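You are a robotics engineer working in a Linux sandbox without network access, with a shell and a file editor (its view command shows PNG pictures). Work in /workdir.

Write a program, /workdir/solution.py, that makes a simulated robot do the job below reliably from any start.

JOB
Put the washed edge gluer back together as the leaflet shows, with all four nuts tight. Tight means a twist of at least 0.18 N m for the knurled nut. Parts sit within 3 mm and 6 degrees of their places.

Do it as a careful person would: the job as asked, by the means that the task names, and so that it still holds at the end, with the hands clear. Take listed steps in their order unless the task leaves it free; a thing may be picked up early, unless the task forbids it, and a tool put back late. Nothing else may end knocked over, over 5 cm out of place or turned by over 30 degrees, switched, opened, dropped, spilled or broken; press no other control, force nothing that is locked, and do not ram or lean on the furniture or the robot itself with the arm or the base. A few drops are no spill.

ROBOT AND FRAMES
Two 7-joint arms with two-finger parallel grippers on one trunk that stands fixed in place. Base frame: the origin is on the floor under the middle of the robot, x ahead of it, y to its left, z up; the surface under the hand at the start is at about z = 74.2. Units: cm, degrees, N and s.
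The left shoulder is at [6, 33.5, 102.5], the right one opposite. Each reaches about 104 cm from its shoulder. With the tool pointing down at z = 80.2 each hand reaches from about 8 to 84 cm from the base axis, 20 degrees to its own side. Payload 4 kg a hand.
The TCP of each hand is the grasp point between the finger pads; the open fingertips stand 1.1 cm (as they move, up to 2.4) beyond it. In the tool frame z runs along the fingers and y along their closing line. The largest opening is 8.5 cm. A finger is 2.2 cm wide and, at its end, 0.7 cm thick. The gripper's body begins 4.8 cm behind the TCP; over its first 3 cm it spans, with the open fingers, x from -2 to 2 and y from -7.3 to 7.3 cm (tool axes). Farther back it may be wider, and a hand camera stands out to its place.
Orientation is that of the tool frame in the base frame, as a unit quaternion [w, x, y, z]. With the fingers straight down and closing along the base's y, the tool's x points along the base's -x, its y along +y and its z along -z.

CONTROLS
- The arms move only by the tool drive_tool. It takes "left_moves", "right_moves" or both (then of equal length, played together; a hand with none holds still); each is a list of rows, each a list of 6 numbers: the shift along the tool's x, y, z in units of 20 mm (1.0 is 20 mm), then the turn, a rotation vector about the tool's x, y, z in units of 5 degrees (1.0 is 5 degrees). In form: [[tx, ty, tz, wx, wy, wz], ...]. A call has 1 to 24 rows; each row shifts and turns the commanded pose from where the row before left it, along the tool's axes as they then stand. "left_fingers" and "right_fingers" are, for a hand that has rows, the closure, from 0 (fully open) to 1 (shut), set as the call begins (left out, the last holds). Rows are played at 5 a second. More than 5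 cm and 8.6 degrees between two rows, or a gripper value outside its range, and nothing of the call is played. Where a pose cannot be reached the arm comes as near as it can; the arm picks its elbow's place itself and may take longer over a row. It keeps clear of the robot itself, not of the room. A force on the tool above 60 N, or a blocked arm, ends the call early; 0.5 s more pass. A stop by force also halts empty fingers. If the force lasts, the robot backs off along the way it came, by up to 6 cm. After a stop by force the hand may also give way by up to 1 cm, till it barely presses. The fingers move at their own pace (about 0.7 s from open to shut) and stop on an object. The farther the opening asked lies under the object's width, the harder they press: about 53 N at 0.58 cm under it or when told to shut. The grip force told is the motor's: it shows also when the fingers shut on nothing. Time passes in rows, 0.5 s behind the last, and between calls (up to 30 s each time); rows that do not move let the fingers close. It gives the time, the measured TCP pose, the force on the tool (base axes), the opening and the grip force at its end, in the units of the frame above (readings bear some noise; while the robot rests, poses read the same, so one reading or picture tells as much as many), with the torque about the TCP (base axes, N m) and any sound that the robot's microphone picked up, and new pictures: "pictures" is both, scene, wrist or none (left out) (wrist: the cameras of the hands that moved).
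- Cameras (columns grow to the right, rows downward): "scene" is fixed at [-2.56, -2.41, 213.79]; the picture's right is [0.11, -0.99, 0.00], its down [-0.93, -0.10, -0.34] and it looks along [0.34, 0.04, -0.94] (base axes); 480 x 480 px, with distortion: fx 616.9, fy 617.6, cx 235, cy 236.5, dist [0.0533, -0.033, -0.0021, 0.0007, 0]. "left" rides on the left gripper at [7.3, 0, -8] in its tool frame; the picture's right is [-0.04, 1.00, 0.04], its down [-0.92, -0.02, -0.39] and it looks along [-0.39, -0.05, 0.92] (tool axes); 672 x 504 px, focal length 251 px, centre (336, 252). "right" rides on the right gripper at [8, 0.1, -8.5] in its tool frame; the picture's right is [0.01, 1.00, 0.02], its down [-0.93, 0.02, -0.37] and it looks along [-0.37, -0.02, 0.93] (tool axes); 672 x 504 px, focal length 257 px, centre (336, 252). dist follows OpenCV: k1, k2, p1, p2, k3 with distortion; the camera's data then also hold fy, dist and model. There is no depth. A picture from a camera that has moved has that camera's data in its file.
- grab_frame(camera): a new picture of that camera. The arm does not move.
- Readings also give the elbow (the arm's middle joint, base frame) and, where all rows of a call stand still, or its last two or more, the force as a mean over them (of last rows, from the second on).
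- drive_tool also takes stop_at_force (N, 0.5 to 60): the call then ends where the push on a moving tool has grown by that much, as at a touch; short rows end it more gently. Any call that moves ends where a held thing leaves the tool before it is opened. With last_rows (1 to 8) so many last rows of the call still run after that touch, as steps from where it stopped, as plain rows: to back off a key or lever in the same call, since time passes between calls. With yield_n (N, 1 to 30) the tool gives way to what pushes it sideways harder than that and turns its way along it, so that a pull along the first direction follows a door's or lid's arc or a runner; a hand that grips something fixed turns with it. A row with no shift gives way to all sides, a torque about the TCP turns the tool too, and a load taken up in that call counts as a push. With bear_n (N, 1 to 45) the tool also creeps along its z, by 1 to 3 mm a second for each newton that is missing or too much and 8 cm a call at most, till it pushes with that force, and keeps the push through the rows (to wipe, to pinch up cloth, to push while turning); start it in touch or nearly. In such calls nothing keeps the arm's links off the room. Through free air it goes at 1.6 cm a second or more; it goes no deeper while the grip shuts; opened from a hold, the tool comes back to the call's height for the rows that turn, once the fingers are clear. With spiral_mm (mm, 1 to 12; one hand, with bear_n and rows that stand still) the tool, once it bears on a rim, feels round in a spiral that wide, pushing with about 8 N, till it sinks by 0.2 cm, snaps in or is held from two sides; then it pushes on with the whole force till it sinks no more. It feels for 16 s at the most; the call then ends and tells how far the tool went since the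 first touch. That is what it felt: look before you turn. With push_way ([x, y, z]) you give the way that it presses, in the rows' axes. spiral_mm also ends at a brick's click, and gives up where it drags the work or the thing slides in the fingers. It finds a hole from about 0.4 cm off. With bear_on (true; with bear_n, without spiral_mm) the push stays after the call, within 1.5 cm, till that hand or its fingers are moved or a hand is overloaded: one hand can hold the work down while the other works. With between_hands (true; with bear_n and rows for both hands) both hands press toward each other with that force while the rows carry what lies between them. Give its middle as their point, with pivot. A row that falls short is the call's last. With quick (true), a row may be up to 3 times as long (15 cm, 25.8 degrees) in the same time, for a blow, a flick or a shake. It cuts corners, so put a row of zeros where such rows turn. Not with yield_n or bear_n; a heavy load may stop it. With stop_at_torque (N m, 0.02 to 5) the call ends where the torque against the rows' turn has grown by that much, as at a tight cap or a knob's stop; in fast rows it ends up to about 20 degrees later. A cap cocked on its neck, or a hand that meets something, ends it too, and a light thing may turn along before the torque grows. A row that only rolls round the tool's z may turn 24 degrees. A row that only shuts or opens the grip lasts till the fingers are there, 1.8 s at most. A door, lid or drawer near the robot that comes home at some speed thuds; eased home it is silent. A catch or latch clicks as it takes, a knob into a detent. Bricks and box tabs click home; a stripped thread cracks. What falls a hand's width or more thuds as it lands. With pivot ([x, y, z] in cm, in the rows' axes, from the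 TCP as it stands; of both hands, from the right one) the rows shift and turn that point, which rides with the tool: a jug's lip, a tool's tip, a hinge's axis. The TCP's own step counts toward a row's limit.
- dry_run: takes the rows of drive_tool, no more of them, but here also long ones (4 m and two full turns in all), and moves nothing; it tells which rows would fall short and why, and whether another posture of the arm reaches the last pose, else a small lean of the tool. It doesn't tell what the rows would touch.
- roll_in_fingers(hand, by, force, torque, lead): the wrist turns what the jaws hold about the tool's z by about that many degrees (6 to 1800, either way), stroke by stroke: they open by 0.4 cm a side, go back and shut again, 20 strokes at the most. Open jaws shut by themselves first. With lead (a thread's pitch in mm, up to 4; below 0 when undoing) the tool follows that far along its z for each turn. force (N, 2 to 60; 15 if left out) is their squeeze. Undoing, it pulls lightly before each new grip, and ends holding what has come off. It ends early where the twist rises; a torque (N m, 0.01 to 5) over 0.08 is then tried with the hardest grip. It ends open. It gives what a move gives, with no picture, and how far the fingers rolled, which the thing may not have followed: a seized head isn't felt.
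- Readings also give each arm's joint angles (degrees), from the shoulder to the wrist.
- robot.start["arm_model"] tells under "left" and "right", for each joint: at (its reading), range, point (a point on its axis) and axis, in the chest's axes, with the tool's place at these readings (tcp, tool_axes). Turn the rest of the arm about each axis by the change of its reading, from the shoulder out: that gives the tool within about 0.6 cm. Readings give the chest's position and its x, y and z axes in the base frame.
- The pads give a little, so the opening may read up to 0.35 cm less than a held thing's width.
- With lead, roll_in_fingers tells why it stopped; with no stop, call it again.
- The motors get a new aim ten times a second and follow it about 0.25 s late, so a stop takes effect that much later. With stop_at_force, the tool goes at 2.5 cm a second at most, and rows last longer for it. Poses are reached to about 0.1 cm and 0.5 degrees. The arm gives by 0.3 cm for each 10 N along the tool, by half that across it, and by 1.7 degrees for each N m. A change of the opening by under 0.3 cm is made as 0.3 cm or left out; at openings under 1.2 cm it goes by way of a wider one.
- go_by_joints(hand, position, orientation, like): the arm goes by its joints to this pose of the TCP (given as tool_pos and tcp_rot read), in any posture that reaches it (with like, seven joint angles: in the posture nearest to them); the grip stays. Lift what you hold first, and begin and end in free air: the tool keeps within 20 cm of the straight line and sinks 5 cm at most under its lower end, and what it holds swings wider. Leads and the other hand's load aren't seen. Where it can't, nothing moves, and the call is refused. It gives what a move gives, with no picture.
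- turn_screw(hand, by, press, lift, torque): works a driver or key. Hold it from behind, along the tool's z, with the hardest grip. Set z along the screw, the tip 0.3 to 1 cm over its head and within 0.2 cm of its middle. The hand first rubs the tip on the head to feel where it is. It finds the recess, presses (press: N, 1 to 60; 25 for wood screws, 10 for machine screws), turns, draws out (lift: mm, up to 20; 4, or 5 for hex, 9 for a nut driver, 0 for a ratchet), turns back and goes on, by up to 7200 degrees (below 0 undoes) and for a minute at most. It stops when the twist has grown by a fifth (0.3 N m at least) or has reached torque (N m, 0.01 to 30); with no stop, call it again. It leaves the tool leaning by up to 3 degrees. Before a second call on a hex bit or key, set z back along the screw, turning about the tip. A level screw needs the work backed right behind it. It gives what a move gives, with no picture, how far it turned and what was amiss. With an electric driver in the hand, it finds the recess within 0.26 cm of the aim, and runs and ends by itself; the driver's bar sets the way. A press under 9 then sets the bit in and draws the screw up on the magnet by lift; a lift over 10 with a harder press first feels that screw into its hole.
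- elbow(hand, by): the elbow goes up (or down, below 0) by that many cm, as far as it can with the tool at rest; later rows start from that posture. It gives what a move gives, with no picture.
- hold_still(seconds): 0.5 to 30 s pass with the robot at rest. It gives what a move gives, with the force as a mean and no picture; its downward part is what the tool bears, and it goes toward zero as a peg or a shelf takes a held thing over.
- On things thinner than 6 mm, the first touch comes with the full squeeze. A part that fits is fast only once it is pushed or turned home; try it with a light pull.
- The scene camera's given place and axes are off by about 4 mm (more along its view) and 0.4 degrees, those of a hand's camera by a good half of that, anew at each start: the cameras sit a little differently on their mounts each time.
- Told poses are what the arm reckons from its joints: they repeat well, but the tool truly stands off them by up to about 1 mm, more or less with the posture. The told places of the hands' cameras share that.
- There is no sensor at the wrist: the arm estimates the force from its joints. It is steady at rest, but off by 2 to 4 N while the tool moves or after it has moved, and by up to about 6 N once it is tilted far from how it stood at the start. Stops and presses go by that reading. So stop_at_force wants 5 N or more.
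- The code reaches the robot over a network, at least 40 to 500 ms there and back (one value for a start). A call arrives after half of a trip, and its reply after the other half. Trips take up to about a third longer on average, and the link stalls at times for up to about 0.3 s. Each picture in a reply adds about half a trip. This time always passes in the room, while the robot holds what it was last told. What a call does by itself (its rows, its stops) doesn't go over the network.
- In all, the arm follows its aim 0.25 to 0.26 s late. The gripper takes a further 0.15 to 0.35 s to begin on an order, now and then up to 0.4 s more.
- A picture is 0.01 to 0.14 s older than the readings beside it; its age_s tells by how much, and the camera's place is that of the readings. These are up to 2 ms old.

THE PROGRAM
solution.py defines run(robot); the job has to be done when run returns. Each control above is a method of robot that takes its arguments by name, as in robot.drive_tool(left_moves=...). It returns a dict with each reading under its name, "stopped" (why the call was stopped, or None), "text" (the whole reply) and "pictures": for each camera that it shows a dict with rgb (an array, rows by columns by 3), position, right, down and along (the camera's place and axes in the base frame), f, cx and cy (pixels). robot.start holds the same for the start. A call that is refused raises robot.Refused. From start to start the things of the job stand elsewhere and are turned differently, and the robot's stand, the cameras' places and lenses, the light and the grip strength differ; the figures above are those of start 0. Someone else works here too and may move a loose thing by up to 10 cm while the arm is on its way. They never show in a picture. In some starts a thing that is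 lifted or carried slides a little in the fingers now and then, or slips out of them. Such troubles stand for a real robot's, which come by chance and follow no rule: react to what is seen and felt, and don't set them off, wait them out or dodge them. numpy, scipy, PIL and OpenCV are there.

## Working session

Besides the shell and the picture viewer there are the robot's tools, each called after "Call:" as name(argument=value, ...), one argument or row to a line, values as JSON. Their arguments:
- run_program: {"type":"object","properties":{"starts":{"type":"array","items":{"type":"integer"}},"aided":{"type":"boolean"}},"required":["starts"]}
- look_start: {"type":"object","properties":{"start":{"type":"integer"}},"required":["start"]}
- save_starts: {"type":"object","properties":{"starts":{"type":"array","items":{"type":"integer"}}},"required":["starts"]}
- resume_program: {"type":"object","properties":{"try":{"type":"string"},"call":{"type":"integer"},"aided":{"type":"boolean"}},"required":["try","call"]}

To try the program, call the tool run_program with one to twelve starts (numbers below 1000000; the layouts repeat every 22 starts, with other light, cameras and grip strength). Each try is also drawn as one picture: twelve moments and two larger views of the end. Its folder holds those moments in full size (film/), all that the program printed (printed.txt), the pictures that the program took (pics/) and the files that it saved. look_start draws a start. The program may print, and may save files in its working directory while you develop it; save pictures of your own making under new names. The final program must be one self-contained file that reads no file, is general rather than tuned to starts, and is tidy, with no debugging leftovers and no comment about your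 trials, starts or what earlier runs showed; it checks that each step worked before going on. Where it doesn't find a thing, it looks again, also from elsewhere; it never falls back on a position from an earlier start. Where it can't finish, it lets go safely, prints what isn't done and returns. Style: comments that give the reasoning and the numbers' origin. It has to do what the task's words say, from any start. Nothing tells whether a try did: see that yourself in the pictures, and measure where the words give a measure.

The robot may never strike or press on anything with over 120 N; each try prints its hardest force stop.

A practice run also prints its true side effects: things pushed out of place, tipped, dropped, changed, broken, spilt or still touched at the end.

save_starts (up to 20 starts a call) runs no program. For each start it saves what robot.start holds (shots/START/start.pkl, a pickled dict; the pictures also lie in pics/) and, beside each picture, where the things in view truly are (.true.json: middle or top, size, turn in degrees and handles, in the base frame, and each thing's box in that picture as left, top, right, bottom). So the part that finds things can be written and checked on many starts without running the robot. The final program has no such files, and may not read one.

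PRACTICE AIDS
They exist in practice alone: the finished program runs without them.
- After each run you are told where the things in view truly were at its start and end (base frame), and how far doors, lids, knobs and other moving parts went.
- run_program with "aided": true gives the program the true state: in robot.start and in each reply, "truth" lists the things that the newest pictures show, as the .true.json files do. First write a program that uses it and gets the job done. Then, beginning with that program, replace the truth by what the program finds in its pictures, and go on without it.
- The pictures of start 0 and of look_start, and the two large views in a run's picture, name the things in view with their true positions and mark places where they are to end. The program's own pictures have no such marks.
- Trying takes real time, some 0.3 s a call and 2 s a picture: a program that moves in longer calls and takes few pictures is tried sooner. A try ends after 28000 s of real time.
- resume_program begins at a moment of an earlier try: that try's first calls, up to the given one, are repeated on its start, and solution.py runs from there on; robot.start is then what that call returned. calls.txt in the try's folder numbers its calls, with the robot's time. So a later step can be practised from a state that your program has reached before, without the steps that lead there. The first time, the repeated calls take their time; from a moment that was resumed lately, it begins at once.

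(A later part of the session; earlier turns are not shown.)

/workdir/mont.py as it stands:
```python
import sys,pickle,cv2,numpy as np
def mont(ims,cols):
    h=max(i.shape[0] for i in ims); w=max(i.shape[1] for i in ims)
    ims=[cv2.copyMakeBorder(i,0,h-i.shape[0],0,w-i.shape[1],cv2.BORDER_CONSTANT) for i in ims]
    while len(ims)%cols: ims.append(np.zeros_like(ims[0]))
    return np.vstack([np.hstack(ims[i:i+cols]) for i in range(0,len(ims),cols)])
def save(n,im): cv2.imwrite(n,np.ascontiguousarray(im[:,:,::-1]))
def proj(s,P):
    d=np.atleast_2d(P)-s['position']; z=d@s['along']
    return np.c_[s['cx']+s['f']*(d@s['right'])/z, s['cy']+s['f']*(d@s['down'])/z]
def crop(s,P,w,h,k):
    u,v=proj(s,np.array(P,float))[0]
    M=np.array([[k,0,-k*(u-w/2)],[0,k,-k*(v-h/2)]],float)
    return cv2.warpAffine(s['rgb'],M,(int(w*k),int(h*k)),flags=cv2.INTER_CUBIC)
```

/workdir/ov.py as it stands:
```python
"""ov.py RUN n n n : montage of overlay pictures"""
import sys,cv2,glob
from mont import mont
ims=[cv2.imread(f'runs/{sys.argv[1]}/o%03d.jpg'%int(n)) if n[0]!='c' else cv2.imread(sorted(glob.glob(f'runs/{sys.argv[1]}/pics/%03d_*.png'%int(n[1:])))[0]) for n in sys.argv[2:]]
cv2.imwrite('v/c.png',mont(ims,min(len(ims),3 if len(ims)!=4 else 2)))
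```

```bash
cd /workdir && grep -v "found\|checkpoint" runs/011_start4/log.txt | grep "^c" | cut -c1-150 | cut -d' ' -f2- | head -92; grep -m1 -A22 " roll " runs/011_start4/log.txt | cut -c1-400
```

```text
104s frame <[51.62 -1.89 73.96] yaw -86.2 tilt 0.0> [0.97 0.97]
104s plan glue pan 4.94 left <[0.00 0.00 2.18] yaw 0.0 tilt 180.0>
149s take glue pan left moved [0.02 0.05] like 0.98 #1
154s  down [-0.07 -0.02 -0.05] None
156s  width 5.59 5.61 57.10
170s  wide [-0.03 -0.01 -0.03] 0.76 0.80 kept 0.81 vs truth [-0.05 -0.07 0.01]
170s  held [-0.04 -0.01 -0.02] 0.63 like 0.82 5.59 #2
170s  frame [-0.07 -0.07 -0.01] 0.00 0.75 #3
176s  seated [0.04 0.01 0.16] [0.20 -0.10 4.00]
181s  check [0.02 0.02 0.08] 0.90 0.95 #4
181s plan glue roller 29.56 left <[0.68 0.00 1.65] yaw 0.0 tilt 180.0>
192s take glue roller left moved [0.12 0.03] like 0.83 #5
197s  down [-0.07 0.02 -0.05] None
200s  width 4.23 4.25 56.70
210s  wide [-0.00 0.03 -0.17] 0.08 0.62 kept 0.50 vs truth [-0.02 -0.06 -0.05]
210s  held [-0.00 0.03 -0.17] 0.08 like 0.74 4.23 #6
210s  frame [-0.07 -0.04 -0.03] 0.02 0.76 #7
216s    ! drive_tool stopped in row 12 (left hand): the force on the tool changed by as much as was asked; the commanded pose now l
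216s  seated [0.04 -0.01 0.20] [0.60 1.10 -0.70]
220s  check [0.02 0.02 0.12] 0.25 0.86 #8
220s plan glue wiper 92.40 left <[-3.87 0.00 2.64] yaw 0.0 tilt 180.0>
237s take glue wiper left moved [0.25 0.19] like 0.96 #9
241s  down [-0.03 0.04 -0.01] None
244s  width 0.97 0.93 57.80
260s  wide [-0.09 0.01 -0.17] 3.52 0.76 kept 0.72 vs truth [-0.20 -0.01 -0.27]
260s  held [-0.04 0.02 -0.00] 0.26 like 0.85 0.97 #10
260s  frame [-0.09 -0.05 -0.01] 0.01 0.79 #11
265s  seated [0.01 0.01 -0.11] [0.10 0.30 2.70]
270s  check [-0.06 0.04 0.10] 1.53 0.92 #12
270s plan bearing block 24.71 right <[-0.35 0.00 1.46] yaw 0.0 tilt 168.0>
286s take bearing block right moved [0.04 0.03] like 0.94 #13
291s  down [-0.02 0.03 -0.04] None
293s  width 6.76 6.77 56.60
305s  wide [0.03 -0.01 0.04] 0.12 0.93 kept 0.93 vs truth [0.04 -0.02 -0.07]
305s  held [0.04 -0.01 0.01] 0.15 like 0.95 6.76 #14
305s  frame [0.06 -0.00 0.07] 0.05 0.79 #15
312s  seated [0.01 -0.05 -0.15] [-0.90 -1.30 0.80]
317s  check [0.03 -0.01 -0.06] 1.35 0.95 #16
317s plan bearing block 39.72 right <[-0.00 0.00 3.27] yaw 90.0 tilt 180.0>
328s take bearing block right moved [0.13 0.21] like 0.93 #17
333s  down [0.03 -0.02 0.03] None
335s  width 1.56 1.55 57.60
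350s  wide [0.13 -0.03 -0.47] 0.72 0.96 kept 0.68 vs truth [-0.18 0.07 -0.48]
350s  held [0.13 -0.03 -0.47] 0.72 like 0.97 1.56 #18
350s  frame [0.09 0.05 0.07] 0.12 0.71 #19
356s    ! drive_tool stopped in row 10 (right hand): the force on the tool changed by as much as was asked; the commanded pose now 
356s  seated [0.02 0.04 4.56] [-1.50 -0.50 -0.50]
358s  wide [-0.05 0.02 0.07] 0.27 0.91 kept 0.94 vs truth [0.01 0.03 0.01]
358s  held [-0.00 0.02 0.00] 0.06 like 0.96 1.56 #20
358s  frame [0.07 0.03 0.06] 0.11 0.73 #21
364s    ! drive_tool stopped in row 10 (right hand): the force on the tool changed by as much as was asked; the commanded pose now 
364s  seated [0.00 -0.01 4.54] [-1.20 0.40 -1.50]
366s  wide [-0.13 -0.04 0.22] 1.66 0.88 kept 0.94 vs truth [0.00 0.03 0.00]
366s  held [0.04 -0.04 0.01] 0.08 like 0.96 1.56 #22
366s  frame [0.09 0.07 0.05] 0.08 0.71 #23
374s  seated [-0.06 0.00 -0.03] [-1.50 0.70 -0.30]
379s  check [-0.02 -0.19 -0.20] 1.55 0.88 #24
379s plan pressure roller 1.37 left <[-0.00 -0.00 1.57] yaw 180.0 tilt 180.0>
395s take pressure roller left moved [0.05 1.33] like 0.89 #25
400s  down [0.07 0.03 0.01] None
402s  width 2.69 2.71 57.70
416s  wide [-0.02 -0.03 -0.05] 1.22 0.59 kept 0.51 vs truth [-0.01 0.01 -0.21]
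416s  held [-0.02 -0.03 -0.00] 0.38 like 0.71 2.69 #26
416s  frame [-0.06 -0.05 -0.03] 0.04 0.78 #27
421s  seated [0.03 -0.06 0.02] [0.90 0.20 2.70]
426s  check [0.02 0.01 -0.09] 0.71 0.89 #28
426s plan bearing cap 2.44 right <[-0.00 -0.00 1.24] yaw 180.0 tilt 180.0>
443s take bearing cap right moved [0.05 0.03] like 0.97 #29
447s  down [0.03 -0.02 0.01] None
450s  width 6.81 6.77 57.50
459s  wide [-0.22 0.00 0.23] 1.95 0.80 kept 0.83 vs truth [0.03 0.02 -0.05]
459s  held [-0.01 -0.01 0.01] 0.05 like 0.87 6.81 #30
459s  frame [0.05 0.02 0.05] 0.05 0.80 #31
464s    ! drive_tool stopped in row 9 (right hand): the force on the tool changed by as much as was asked; the commanded pose now l
464s  seated [0.04 0.00 0.95] [-1.50 -0.80 1.70]
467s  wide [-0.27 0.03 0.31] 1.84 0.79 kept 0.81 vs truth [0.00 0.03 0.01]
467s  held [0.02 0.02 0.01] 0.04 like 0.86 6.81 #32
467s  frame [0.06 -0.00 0.05] 0.09 0.81 #33
472s    ! drive_tool stopped in row 9 (right hand): the force on the tool changed by as much as was asked; the commanded pose now l
472s  seated [-0.00 0.02 0.94] [-1.90 0.30 0.80]
475s  wide [-0.31 0.00 0.31] 1.46 0.77 kept 0.75 vs truth [0.01 0.02 -0.05]
475s  held [-0.02 -0.01 0.00] 0.04 like 0.82 6.81 #34
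475s  frame [0.06 -0.01 0.04] 0.06 0.80 #35
480s  seated [-0.02 -0.05 -0.06] [-1.10 0.20 2.90]
485s  check [0.03 -0.02 -0.10] 1.00 0.91 #36
485s plan bearing cap 3.21 right <[0.00 0.00 1.24] yaw 0.0 tilt 180.0>
496s take bearing cap right moved [0.04 0.36] like 0.98 #37
501s  down [0.05 0.04 0.07] None
504s  width 6.76 6.77 57.20
513s  wide [-0.26 0.00 0.22] 2.14 0.82 kept 0.82 vs truth [0.06 -0.03 -0.06]
513s  held [-0.04 -0.01 -0.01] 0.07 like 0.81 6.76 #38
513s  frame [0.06 -0.02 0.03] 0.02 0.82 #39
c221 622s  roll [0.04 -0.16 0.54] None : 3.36
left_gripper_force: 0.1
left_joint angles: [-16.0, -6.5, 0.7, 115.8, 0.0, 70.5, 16.8]
left_elbow: [1.3, 32.21, 144.29]
right_tool_pos: [54.58, -7.86, 86.81]
right_tcp_rot: [0.0, -0.118, 0.993, 0.001]
right_wrist_force: [-1.2, -0.2, 0.0]
right_mean force: [-1.04, -0.23, -0.02]
right_wrist_torque: [0.06, -0.18, 0.0]
right_width: 3.75
right_gripper_force: 0.1
right_joint angles: [49.9, 46.2, 42.1, 80.9, -32.3, 65.2, -169.4]
right_elbow: [26.3, -10.0, 131.29]
chest position: [-0.0, 0.01, 102.49]
chest axes: [[1.0, 0.0, 0.0], [0.0, 1.0, 0.0], [0.0, 0.0, 1.0]]
fingers rolled: 890.0
strokes: 6 [stopped text time_s left_tool_pos left_tcp_rot left_wrist_force left_mean force left_wrist_torque left_width left_gripper_force left_joint angles left_elbow right_tool_pos right_tcp_rot right_wrist_force right_mean force right_wrist_torque right_width right_gripper_force right_joint angles right_elbow chest position chest axes fingers rolled strokes truth pictures]
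c222 683s  roll [0.22 -0.07 0.36] None  3.36
left_gripper_force: 0.0
left_joint angles: [-16.0, -6.5, 0.7, 115.8, 0.0, 70.5, 16.8]
left_elbow: [1.3, 32.21, 144.29]
right_tool_pos: [54.76, -7.77, 86.63]
right_tcp_rot: [0.003, -0.119, 0.993, -0.001]
```

```bash
cd /workdir && grep "^c" runs/011_start0/log.txt | tail -6 | cut -c1-200; grep "^c" runs/011_start8/log.txt | grep "seated\|plan\|wide\|  roll " | cut -c1-120
```

```text
c78 220s plan glue wiper 106.78 right <[-3.85 0.00 2.64] yaw 0.0 tilt 180.0>
c84 238s take glue wiper right moved [0.04 0.26] like 0.97 #9
c86 243s    ! drive_tool stopped in row 6 (right hand): the force on the tool changed by as much as was asked; the commanded pose now l
c86 243s  down [0.05 0.10 0.63] stopped in row 6 (right hand): the force on the tool changed by as much as was asked; the commanded pose now lies on the row's line, as far along as the tool got
c86 243s Traceback (most recent call last):
c86 243s end, real 243 s
c41 94s plan glue pan 5.10 left <[0.00 0.00 2.23] yaw 0.0 tilt 180.0>
c55 160s  wide [-0.00 0.02 -0.03] 0.97 0.85 kept 0.89 vs truth [0.03 0.06 0.01]
c57 166s  seated [0.04 -0.03 0.09] [-0.70 1.00 5.40]
c60 170s plan glue roller 7.45 left <[0.65 0.00 1.70] yaw 0.0 tilt 180.0>
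c73 209s  wide [-0.04 -0.02 -0.07] 1.11 0.68 kept 0.62 vs truth [0.01 0.02 -0.06]
c75 214s  seated [0.02 -0.00 -0.06] [-0.70 0.30 0.30]
c78 219s plan glue wiper 107.10 right <[3.70 -0.00 2.63] yaw 180.0 tilt 180.0>
c92 252s  wide [-0.24 0.02 0.50] 10.38 0.90 kept 0.92 vs truth [-0.06 -0.01 -0.14]
c94 257s  seated [0.05 -0.02 -0.05] [1.20 -1.30 3.40]
c97 261s plan bearing block 48.61 right <[-0.00 0.51 3.41] yaw 90.0 tilt 168.0>
c110 288s  wide [-0.04 0.08 -0.01] 0.72 0.94 kept 0.94 vs truth [0.05 0.01 -0.02]
c112 292s  seated [0.09 0.06 4.32] [1.80 -0.10 0.20]
c114 295s  wide [-0.00 -0.01 0.08] 0.51 0.94 kept 0.93 vs truth [-0.01 0.04 -0.01]
c116 301s  seated [-0.01 0.02 -0.04] [2.00 -0.80 2.90]
c119 306s plan bearing block 1.93 right <[0.00 0.00 1.37] yaw 0.0 tilt 180.0>
c132 337s  wide [-0.08 -0.03 0.11] 0.50 0.97 kept 0.97 vs truth [-0.04 -0.01 0.02]
c134 342s  seated [0.02 0.01 4.39] [-1.00 -1.30 -0.40]
c136 344s  wide [-0.04 0.01 0.11] 0.07 0.97 kept 0.97 vs truth [-0.03 0.07 0.04]
c138 351s  seated [0.04 -0.01 -0.02] [0.70 -1.30 4.00]
c141 355s plan pressure roller 1.70 left <[0.00 0.00 1.62] yaw 0.0 tilt 180.0>
c155 388s  wide [0.01 -0.01 0.02] 1.24 0.72 kept 0.71 vs truth [0.06 0.08 -0.02]
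c157 393s  seated [0.03 -0.03 -0.05] [0.50 1.70 0.00]
c160 397s plan bearing cap 2.60 right <[0.00 0.00 1.34] yaw 0.0 tilt 180.0>
c174 427s  wide [-0.16 -0.00 0.26] 2.18 0.94 kept 0.96 vs truth [0.01 0.07 0.05]
c176 432s  seated [-0.01 0.02 0.98] [0.40 -1.20 2.20]
c178 434s  wide [-0.23 0.01 0.25] 2.02 0.93 kept 0.96 vs truth [-0.02 0.06 -0.02]
c180 440s  seated [0.02 0.01 -0.02] [1.20 -2.10 5.00]
c183 444s plan bearing cap 2.68 left <[0.00 0.00 1.34] yaw 0.0 tilt 180.0>
c197 480s  wide [-0.26 0.01 0.25] 0.13 0.91 kept 0.94 vs truth [0.04 -0.00 -0.05]
c199 485s  seated [-0.04 0.03 0.02] [0.60 1.80 3.50]
c202 489s plan knurled nut 0.27 left <[-0.00 -0.00 2.06] yaw 180.0 tilt 180.0>
c215 519s  wide [-0.13 -0.03 0.13] 1.08 0.89 kept 0.90 vs truth [-0.03 0.02 0.09]
c217 524s  seated [0.04 0.01 0.74] [0.20 -0.10 0.50]
c218 588s  roll [0.01 0.01 0.49] None idth: 3.56
c219 661s  roll [0.02 0.02 0.33] None : 3.56
c220 728s  roll [0.03 -0.00 0.14] the twist at the wrist rose to the torque asked for 0, -24.4, 72.7, 20.9, 63.2, 75.7]
c223 733s plan knurled nut 0.08 right <[0.00 0.00 2.06] yaw 0.0 tilt 180.0>
c237 763s  wide [-0.15 -0.01 0.23] 1.16 0.84 kept 0.84 vs truth [0.04 0.06 0.03]
c239 767s  seated [0.08 -0.06 0.91] [1.00 -1.40 2.80]
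c240 828s  roll [0.10 -0.01 0.73] None .08
c241 901s  roll [0.07 0.03 0.50] None 08
c242 961s  roll [0.11 -0.10 0.33] None .08
```

```bash
cd /workdir && grep  "  roll \|^fingers rolled\|^strokes\|  seated\|  check\|s plan" runs/011_start4/log.txt | tail -60 | cut -c1-95 | sed 's/\[stopped text.*//' | awk '/^c/{printf "\n%s",$0;next}{printf " | %s",$0}'; echo; python ov.py 011_start4 18 19 30 31 14 40; cat runs/011_start4/printed.txt | tail -5 | cut -c1-300
```

```text
c187 485s plan bearing cap 3.21 right <[0.00 0.00 1.24] yaw 0.0 tilt 180.0>
c202 519s  seated [-0.02 0.03 0.03] [-1.10 -1.30 4.10]
c205 524s  check [-0.05 -0.04 -0.02] 0.78 0.87 #40
c205 524s plan knurled nut 0.08 right <[0.00 0.00 2.04] yaw 0.0 tilt 180.0>
c220 557s  seated [-0.02 -0.14 0.81] [-1.40 -2.50 1.10]
c221 622s  roll [0.04 -0.16 0.54] None : 3.36 | fingers rolled: 890.0 | strokes: 6 
c222 683s  roll [0.22 -0.07 0.36] None  3.36 | fingers rolled: 720.0 | strokes: 5 
c223 738s  roll [0.09 -0.11 0.31] the twist at the wrist rose to the torque asked for 6.5, 0.7, | fingers rolled: 501.0 | strokes: 5
c226 742s  check [0.09 0.01 0.18] 1.52 0.92 #44
c226 742s plan knurled nut 1.17 left <[-0.00 -0.00 2.04] yaw 180.0 tilt 180.0>
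c242 790s  seated [-0.03 -0.04 0.71] [1.80 -0.30 0.60]
c243 857s  roll [-0.03 -0.05 0.66] None  3.73 | fingers rolled: 950.0 | strokes: 6 
c244 916s  roll [0.01 0.01 0.55] None dth: 3.73 | fingers rolled: 720.0 | strokes: 5 
c245 969s  roll [0.04 -0.07 0.54] the twist at the wrist rose to the torque asked for 4.2, -20. | fingers rolled: 451.0 | strokes: 5
c248 974s  check [-0.05 0.03 -0.00] 3.34 0.89 #48
c248 974s plan knurled nut 0.09 right <[-0.00 -0.00 2.04] yaw 180.0 tilt 180.0>
c264 1010s  seated [0.02 0.02 0.42] [-0.70 0.10 1.20]
c265 1075s  roll [-0.11 -0.08 0.02] None h: 3.24 | fingers rolled: 900.0 | strokes: 6 
c266 1136s  roll [-0.12 -0.03 -0.16] None dth: 3.24 | fingers rolled: 720.0 | strokes: 5 
c267 1200s  roll [-0.13 -0.10 -0.29] the twist at the wrist rose to the torque asked for  2.7,  | fingers rolled: 506.0 | strokes: 7
c270 1205s  check [0.09 0.00 0.14] 1.37 0.93 #52
c270 1205s plan knurled nut 1.37 right <[-0.00 -0.00 2.04] yaw 180.0 tilt 180.0>
c285 1242s  seated [0.01 -0.04 0.73] [-0.30 0.00 -0.20]
c286 1306s  roll [-0.01 -0.02 0.59] None th: 3.24 | fingers rolled: 870.0 | strokes: 6 
c287 1366s  roll [-0.06 -0.05 0.45] None th: 3.24 | fingers rolled: 720.0 | strokes: 5 
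c288 1421s  roll [-0.03 -0.07 0.35] the twist at the wrist rose to the torque asked for 6.4, 2. | fingers rolled: 508.0 | strokes: 5
c291 1425s  check [-0.15 0.04 -0.24] 2.53 0.97 #56
c291 1425s plan delivery table 1.82 right <[-0.00 0.48 1.82] yaw 90.0 tilt 180.0>
c306 1462s  seated [0.10 0.04 0.26] [-0.70 -1.80 4.70]
c309 1467s  check [-0.04 0.08 0.25] 0.71 0.99 #60
c309 1467s plan feed table 0.24 right <[-0.00 -0.77 1.82] yaw 90.0 tilt 180.0>
c324 1504s  seated [0.02 0.02 0.09] [-1.00 -0.70 3.90]
c327 1509s  check [-0.04 0.03 0.08] 0.47 0.96 #64
c327 1509s plan side guide 2.23 right <[0.00 0.00 1.59] yaw 0.0 tilt 180.0>
c342 1543s  seated [0.02 0.05 0.09] [-1.70 -1.00 4.80]
c345 1549s  check [-0.07 -0.04 0.15] 1.10 0.98 #68
```

View /workdir/v/c.png

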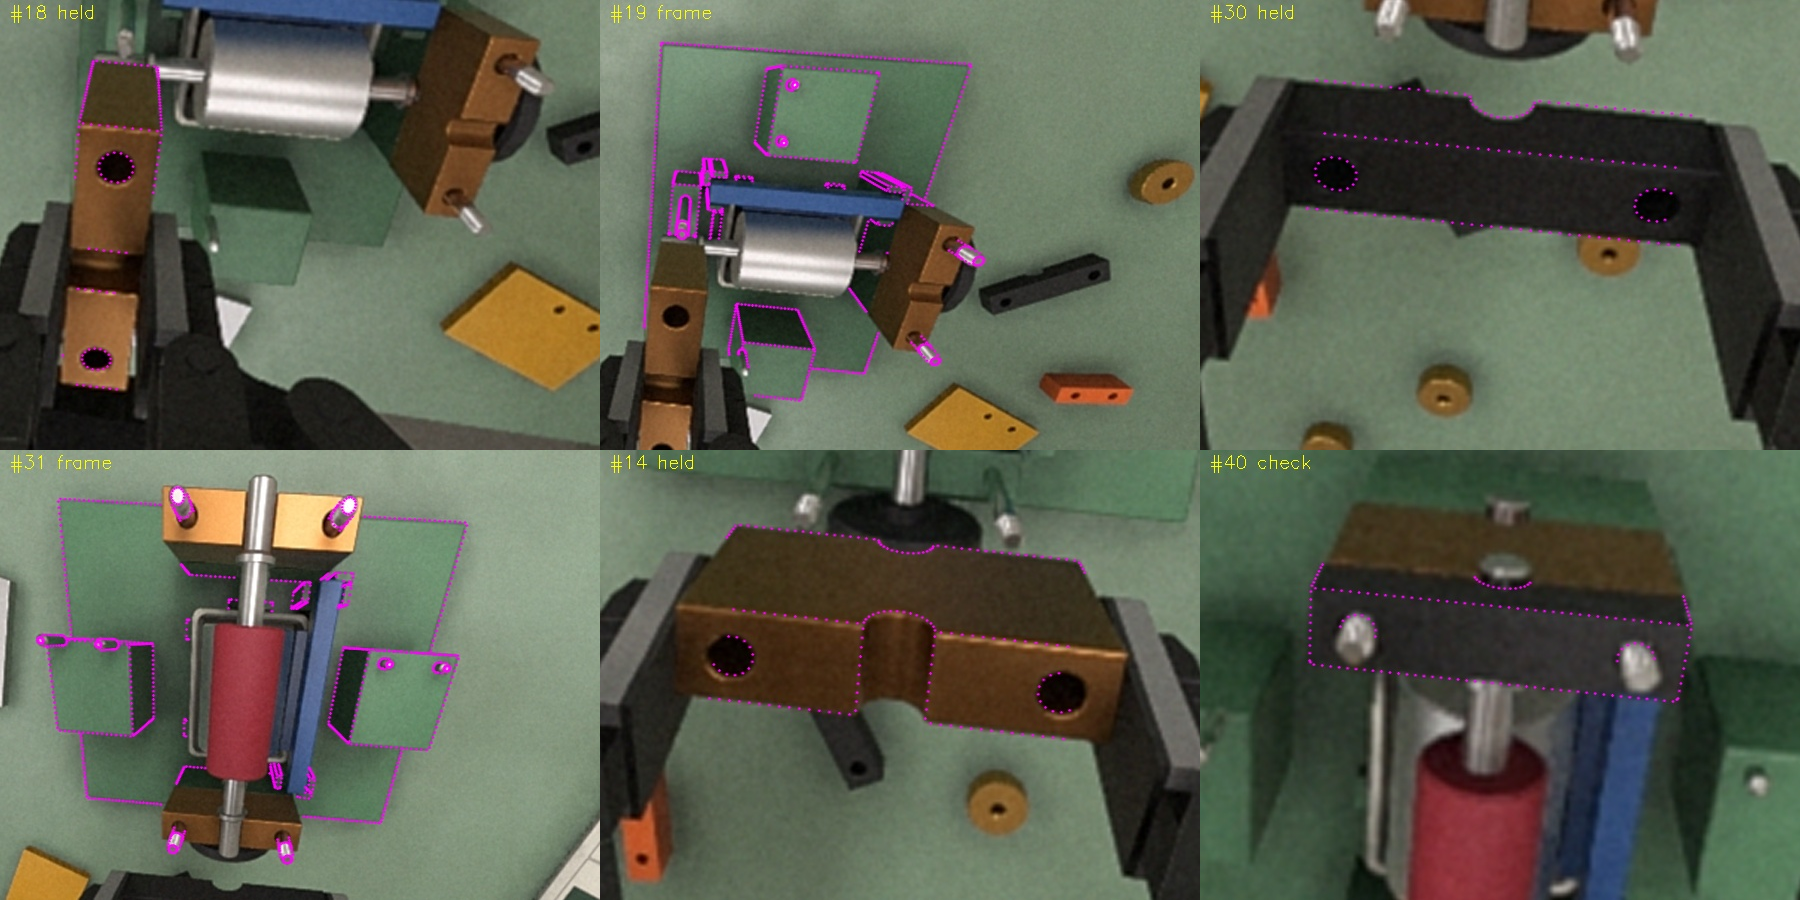

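View /workdir/runs/011_start4/film.png

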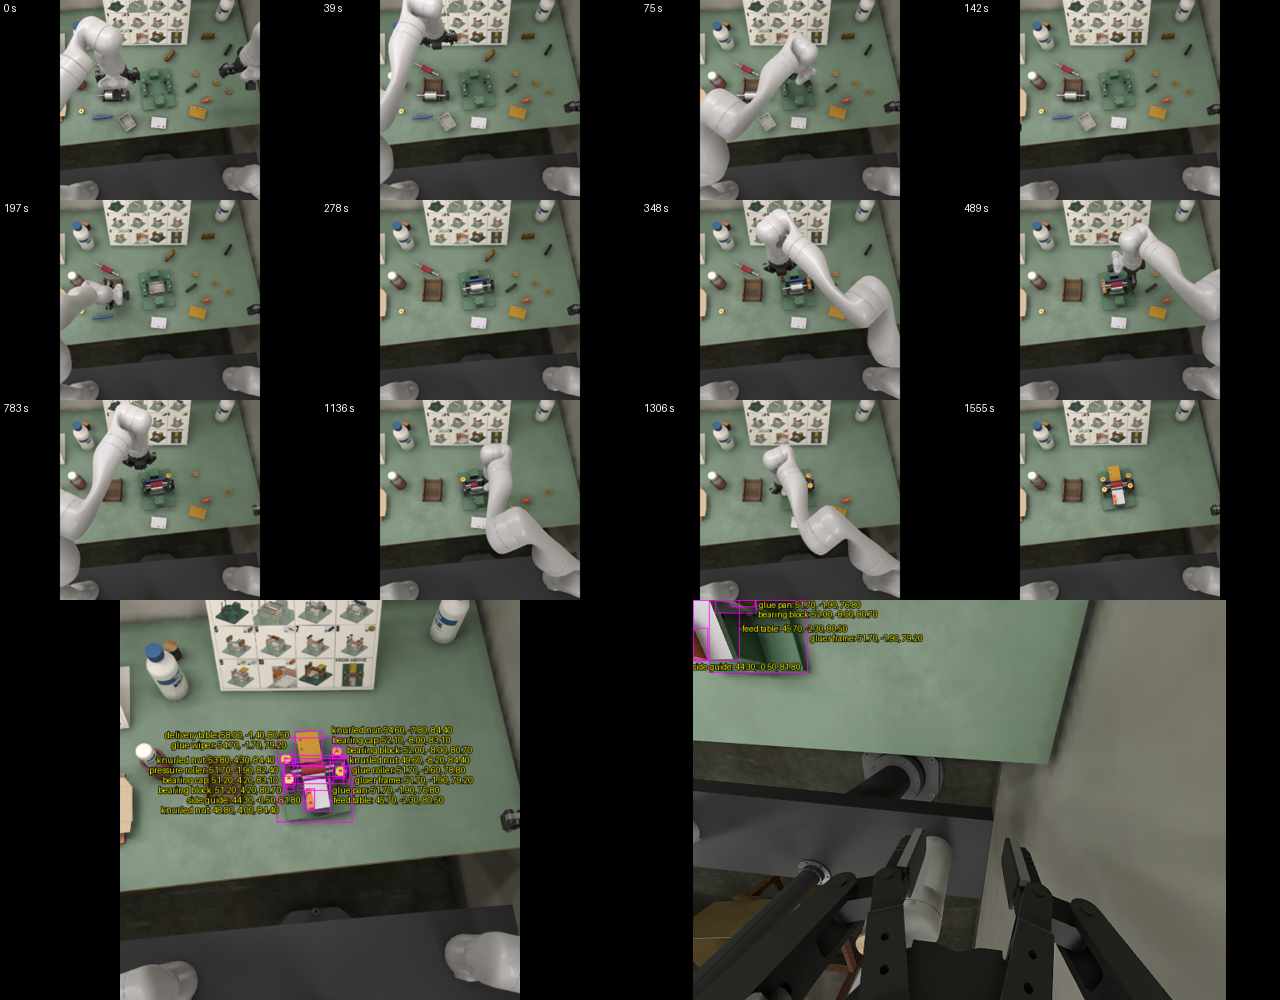

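```bash
cd /workdir; tail -1 runs/011_start4/log.txt; sed -n 219,226p runs/011_start4/calls.txt; cat > solution.py <<'E'
import numpy as np
def run(robot):
    h='right'; st=robot.start; print(st['text'][:200].replace('\n',' | '), st[h+'_joint angles'], st[h+'_tool_pos'])
    def d(rows,**k): return robot.drive_tool(**{h+'_moves':rows},**k)
    z=[[0]*6]
    r=d([[0,0,.15,0,0,0]]+z*2); print(r[h+'_wrist_torque'])
    r=d(z*5,right_fingers=1); print(r[h+'_wrist_torque'],r[h+'_width'],r[h+'_wrist_force'])
    j0=r[h+'_joint angles'][6]; out=[]
    for k in range(30):
        r=d([[0,0,0,0,0,.4]]+z*2); out.append('%d:%.1f/%.2f'%(2*k+2,r[h+'_joint angles'][6]-j0,r[h+'_wrist_torque'][2]))
        extra=[k for k in r if k not in st and 'mean' not in k]
        if extra or r['stopped']: out.append(str([r[k] for k in extra])+str(r['stopped']))
    print(' '.join(out))
E
```

```text
c347 1554s end, real 2032 s
219 554.9 s drive_tool
220 556.7 s drive_tool
221 622.0 s roll_in_fingers
222 682.9 s roll_in_fingers
223 737.6 s roll_in_fingers
224 739.8 s drive_tool
225 742.2 s drive_tool
226 742.6 s grab_frame
```

Call:
resume_program(
  try="011_start4",
  call=223,
)

```text
start 4: the program ran to its end; ended at 785 s after 32 calls; force stops 0; side effects: gluer nut is still touched; picture: runs/012_start4/film.png
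truly, at the start (base frame, cm): gluer frame middle [51.7, -1.9, 79.2], turned -86.0 degrees; glue pan middle [35.9, 13.8, 75.4], turned -152.0 degrees; glue roller middle [49.6, 20.2, 77.1], turned -95.0 degrees; pressure roller middle [64.7, 23.0, 75.3], turned 57.0 degrees; bearing block middle [69.5, -10.7, 75.7], turned 44.0 degrees; bearing cap middle [50.8, -19.8, 74.6], turned 33.0 degrees; bearing block middle [79.0, -32.3, 75.7], turned -1.0 degrees; bearing cap middle [70.7, -42.3, 74.6], turned 53.0 degrees; glue wiper middle [39.8, 26.0, 74.7], turned 92.0 degrees; feed table middle [34.4, -1.4, 74.3], turned -11.0 degrees; delivery table middle [37.8, -21.1, 74.3], turned 159.0 degrees; side guide middle [43.6, -26.5, 74.8], turned -170.0 degrees; knurled nut middle [58.1, -22.8, 74.5], turned 129.0 degrees; knurled nut middle [47.3, -38.6, 74.5], turned 75.0 degrees; knurled nut middle [43.4, 36.2, 74.5], turned 95.0 degrees; knurled nut middle [52.5, -33.1, 74.5], turned 100.0 degrees
truly, at the end (base frame, cm): gluer frame middle [51.7, -1.9, 79.2], turned -86.0 degrees; glue pan middle [51.7, -1.9, 76.8], turned 94.0 degrees; glue roller middle [51.7, -2.6, 78.8], turned -86.0 degrees; pressure roller middle [51.6, -1.9, 82.4], turned -86.0 degrees; bearing block middle [51.2, 4.2, 80.7], turned -86.0 degrees; bearing cap middle [51.2, 4.2, 83.1], turned 94.0 degrees; bearing block middle [52.0, -8.0, 80.7], turned 94.0 degrees; bearing cap middle [52.0, -8.0, 83.1], turned 94.0 degrees; glue wiper middle [54.7, -1.7, 79.2], turned -86.0 degrees; feed table middle [34.4, -1.4, 74.3], turned -11.0 degrees; delivery table middle [37.8, -21.1, 74.3], turned 159.0 degrees; side guide middle [43.6, -26.5, 74.8], turned -170.0 degrees; knurled nut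 middle [58.1, -22.8, 74.5], turned 129.0 degrees; knurled nut middle [47.3, -38.6, 74.5], turned 75.0 degrees; knurled nut middle [43.4, 36.2, 74.5], turned 95.0 degrees; knurled nut middle [54.6, -7.8, 84.4], turned 99.0 degrees
time_s: 737.6 | left_tool_pos: [30.0, 40.01, 102.96] | left_tcp_rot: [0.001, 1.0, -0.001, 0.002] | left_wrist_force: [0.2, 0.7, 1.1] | left_mean force: [0.22, 0.63, 1.11] | left_wrist_torque: [0.08, 0.05, -0.14 [41.0, 43.0, 24.6, 80.5, -19.0, 60.7, -109.0] [54.63, -7.81, 86.58]
[-0.01, 0.09, -0.09]
[0.0, -0.24, -0.1] 2.44 [-1.8, -0.5, 2.1]
2:-1.1/-0.02 [[90.0, -340.0]]None 4:-2.7/-0.09 [[90.0, -340.0]]None 6:-4.3/-0.07 [[80.0, -340.0]]None 8:-6.0/-0.01 [[80.0, -340.0]]None 10:-7.7/0.29 [[80.0, -350.0]]None 12:-9.2/0.48 [[80.0, -350.0]]None 14:-11.3/0.39 [[80.0, -350.0]]None 16:-12.9/0.38 [[70.0, -350.0]]None 18:-14.7/0.23 [[70.0, -350.0]]None 20:-16.4/0.10 [[70.0, -360.0]]None 22:-17.9/0.30 [[70.0, -360.0]]None 24:-19.7/0.23 [[70.0, -360.0]]None 26:-21.2/0.26 [[60.0, -360.0]]None 28:-22.9/0.30 [[60.0, -360.0]]None 30:-24.3/0.64 [[60.0, -360.0]]None 32:-26.1/0.58 [[60.0, -360.0]]None 34:-28.0/0.40 [[60.0, -360.0]]None 36:-29.7/0.31 [[50.0, -360.0]]None 38:-31.5/0.36 [[50.0, -360.0]]None 40:-33.5/0.10 [[50.0, -360.0]]None 42:-35.1/0.29 [[50.0, -360.0]]None 44:-36.5/0.47 [[50.0, -360.0]]None 46:-38.9/0.06 [[40.0, -360.0]]None 48:-40.5/0.20 [[40.0, -360.0]]None 50:-42.3/0.13 [[40.0, -360.0]]None 52:-44.0/0.14 [[40.0, -360.0]]None 54:-45.6/0.04 [[40.0, -360.0]]None 56:-47.6/-0.11 [[30.0, -360.0]]None 58:-49.2/-0.10 [[30.0, -360.0]]None 60:-50.7/0.16 [[30.0, -360.0]]None
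```

```bash
cd /workdir && cat > solution.py <<'E'
import numpy as np
def run(robot):
    h='right'; st=robot.start
    def d(rows,**k): return robot.drive_tool(**{h+'_moves':rows},**k)
    def nut():
        t=[t for t in robot.grab_frame(camera=h)['truth'] if t['name']=='knurled nut' and t['centre'][2]>80]; return t and t[0]['yaw']
    def tq(r): return '%.2f'%r[h+'_wrist_torque'][2]
    z=[[0]*6]
    r=d([[0,0,.15,0,0,0]]+z*2); print([k for k in r if k not in st],nut(), [t for t in robot.grab_frame(camera=h)['truth'] if t['name']=='knurled nut' and t['centre'][2]>80])
    print('free', [tq(d(z*2)) for _ in range(6)], [tq(d([[0,0,0,0,0,s]]+z)) for s in (1,1,1,1,-1,-1,-1,-1)])
    for T in (.25,.25,.3,.4,.4,.5,.6,.8,1.2,2):
        r=robot.roll_in_fingers(hand=h,by=120,force=15,torque=T,lead=1.0)
        print(T,r['stopped'],r['fingers rolled'],r['strokes'],nut(),{k:r[k] for k in r if k not in st and k not in('truth',)},r['time_s'])
E
```

```text
(no output)
```

Call:
resume_program(
  try="011_start4",
  call=223,
  aided=true,
)

```text
start 4: the program ran to its end; ended at 903 s after 37 calls; force stops 0; side effects: the hand isn't clear of gluer frame; picture: runs/013_start4/film.png
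truly, at the start (base frame, cm): gluer frame middle [51.7, -1.9, 79.2], turned -86.0 degrees; glue pan middle [35.9, 13.8, 75.4], turned -152.0 degrees; glue roller middle [49.6, 20.2, 77.1], turned -95.0 degrees; pressure roller middle [64.7, 23.0, 75.3], turned 57.0 degrees; bearing block middle [69.5, -10.7, 75.7], turned 44.0 degrees; bearing cap middle [50.8, -19.8, 74.6], turned 33.0 degrees; bearing block middle [79.0, -32.3, 75.7], turned -1.0 degrees; bearing cap middle [70.7, -42.3, 74.6], turned 53.0 degrees; glue wiper middle [39.8, 26.0, 74.7], turned 92.0 degrees; feed table middle [34.4, -1.4, 74.3], turned -11.0 degrees; delivery table middle [37.8, -21.1, 74.3], turned 159.0 degrees; side guide middle [43.6, -26.5, 74.8], turned -170.0 degrees; knurled nut middle [58.1, -22.8, 74.5], turned 129.0 degrees; knurled nut middle [47.3, -38.6, 74.5], turned 75.0 degrees; knurled nut middle [43.4, 36.2, 74.5], turned 95.0 degrees; knurled nut middle [52.5, -33.1, 74.5], turned 100.0 degrees
truly, at the end (base frame, cm): gluer frame middle [51.7, -1.9, 79.2], turned -86.0 degrees; glue pan middle [51.7, -1.9, 76.8], turned 94.0 degrees; glue roller middle [51.7, -2.6, 78.8], turned -86.0 degrees; pressure roller middle [51.6, -1.9, 82.4], turned -86.0 degrees; bearing block middle [51.2, 4.2, 80.7], turned -86.0 degrees; bearing cap middle [51.2, 4.2, 83.1], turned 94.0 degrees; bearing block middle [52.0, -8.0, 80.7], turned 94.0 degrees; bearing cap middle [52.0, -8.0, 83.1], turned 94.0 degrees; glue wiper middle [54.7, -1.7, 79.2], turned -86.0 degrees; feed table middle [34.4, -1.4, 74.3], turned -11.0 degrees; delivery table middle [37.8, -21.1, 74.3], turned 159.0 degrees; knurled nut middle [58.1, -22.8, 74.5], turned 129.0 degrees; knurled nut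 middle [47.3, -38.6, 74.5], turned 75.0 degrees; knurled nut middle [43.4, 36.2, 74.5], turned 95.0 degrees; knurled nut middle [54.6, -7.8, 84.4], turned 94.0 degrees; roller rest middle [53.2, 20.6, 75.7], turned -95.0 degrees
["right joints allow a turn about the tool's z of"] 127.0 [{'name': 'knurled nut', 'centre': [54.6, -7.8, 84.4], 'size': [2.5, 2.5, 1.2], 'yaw': 127.0, 'tilt': 0, 'foot_top_z': [83.8, 85.0]}]
free ['-0.07', '-0.08', '-0.08', '-0.08', '-0.06', '-0.09'] ['0.01', '0.05', '-0.12', '0.03', '0.08', '-0.14', '-0.09', '0.03']
0.25 the twist at the wrist rose to the torque asked for 1.0 2 124.0 {} 769.6
0.25 the twist at the wrist rose to the torque asked for 1.0 2 123.0 {} 782.4
0.3 the twist at the wrist rose to the torque asked for 2.0 2 121.0 {} 795.1
0.4 the twist at the wrist rose to the torque asked for 1.0 2 111.0 {} 808.3
0.4 the twist at the wrist rose to the torque asked for 1.0 2 108.0 {} 821.1
0.5 the twist at the wrist rose to the torque asked for 1.0 2 105.0 {} 834.3
0.6 the twist at the wrist rose to the torque asked for 1.0 2 101.0 {} 847.3
0.8 None 120.0 2 98.0 {} 865.9
1.2 None 120.0 2 96.0 {} 884.7
2 None 120.0 2 94.0 {} 901.9
```

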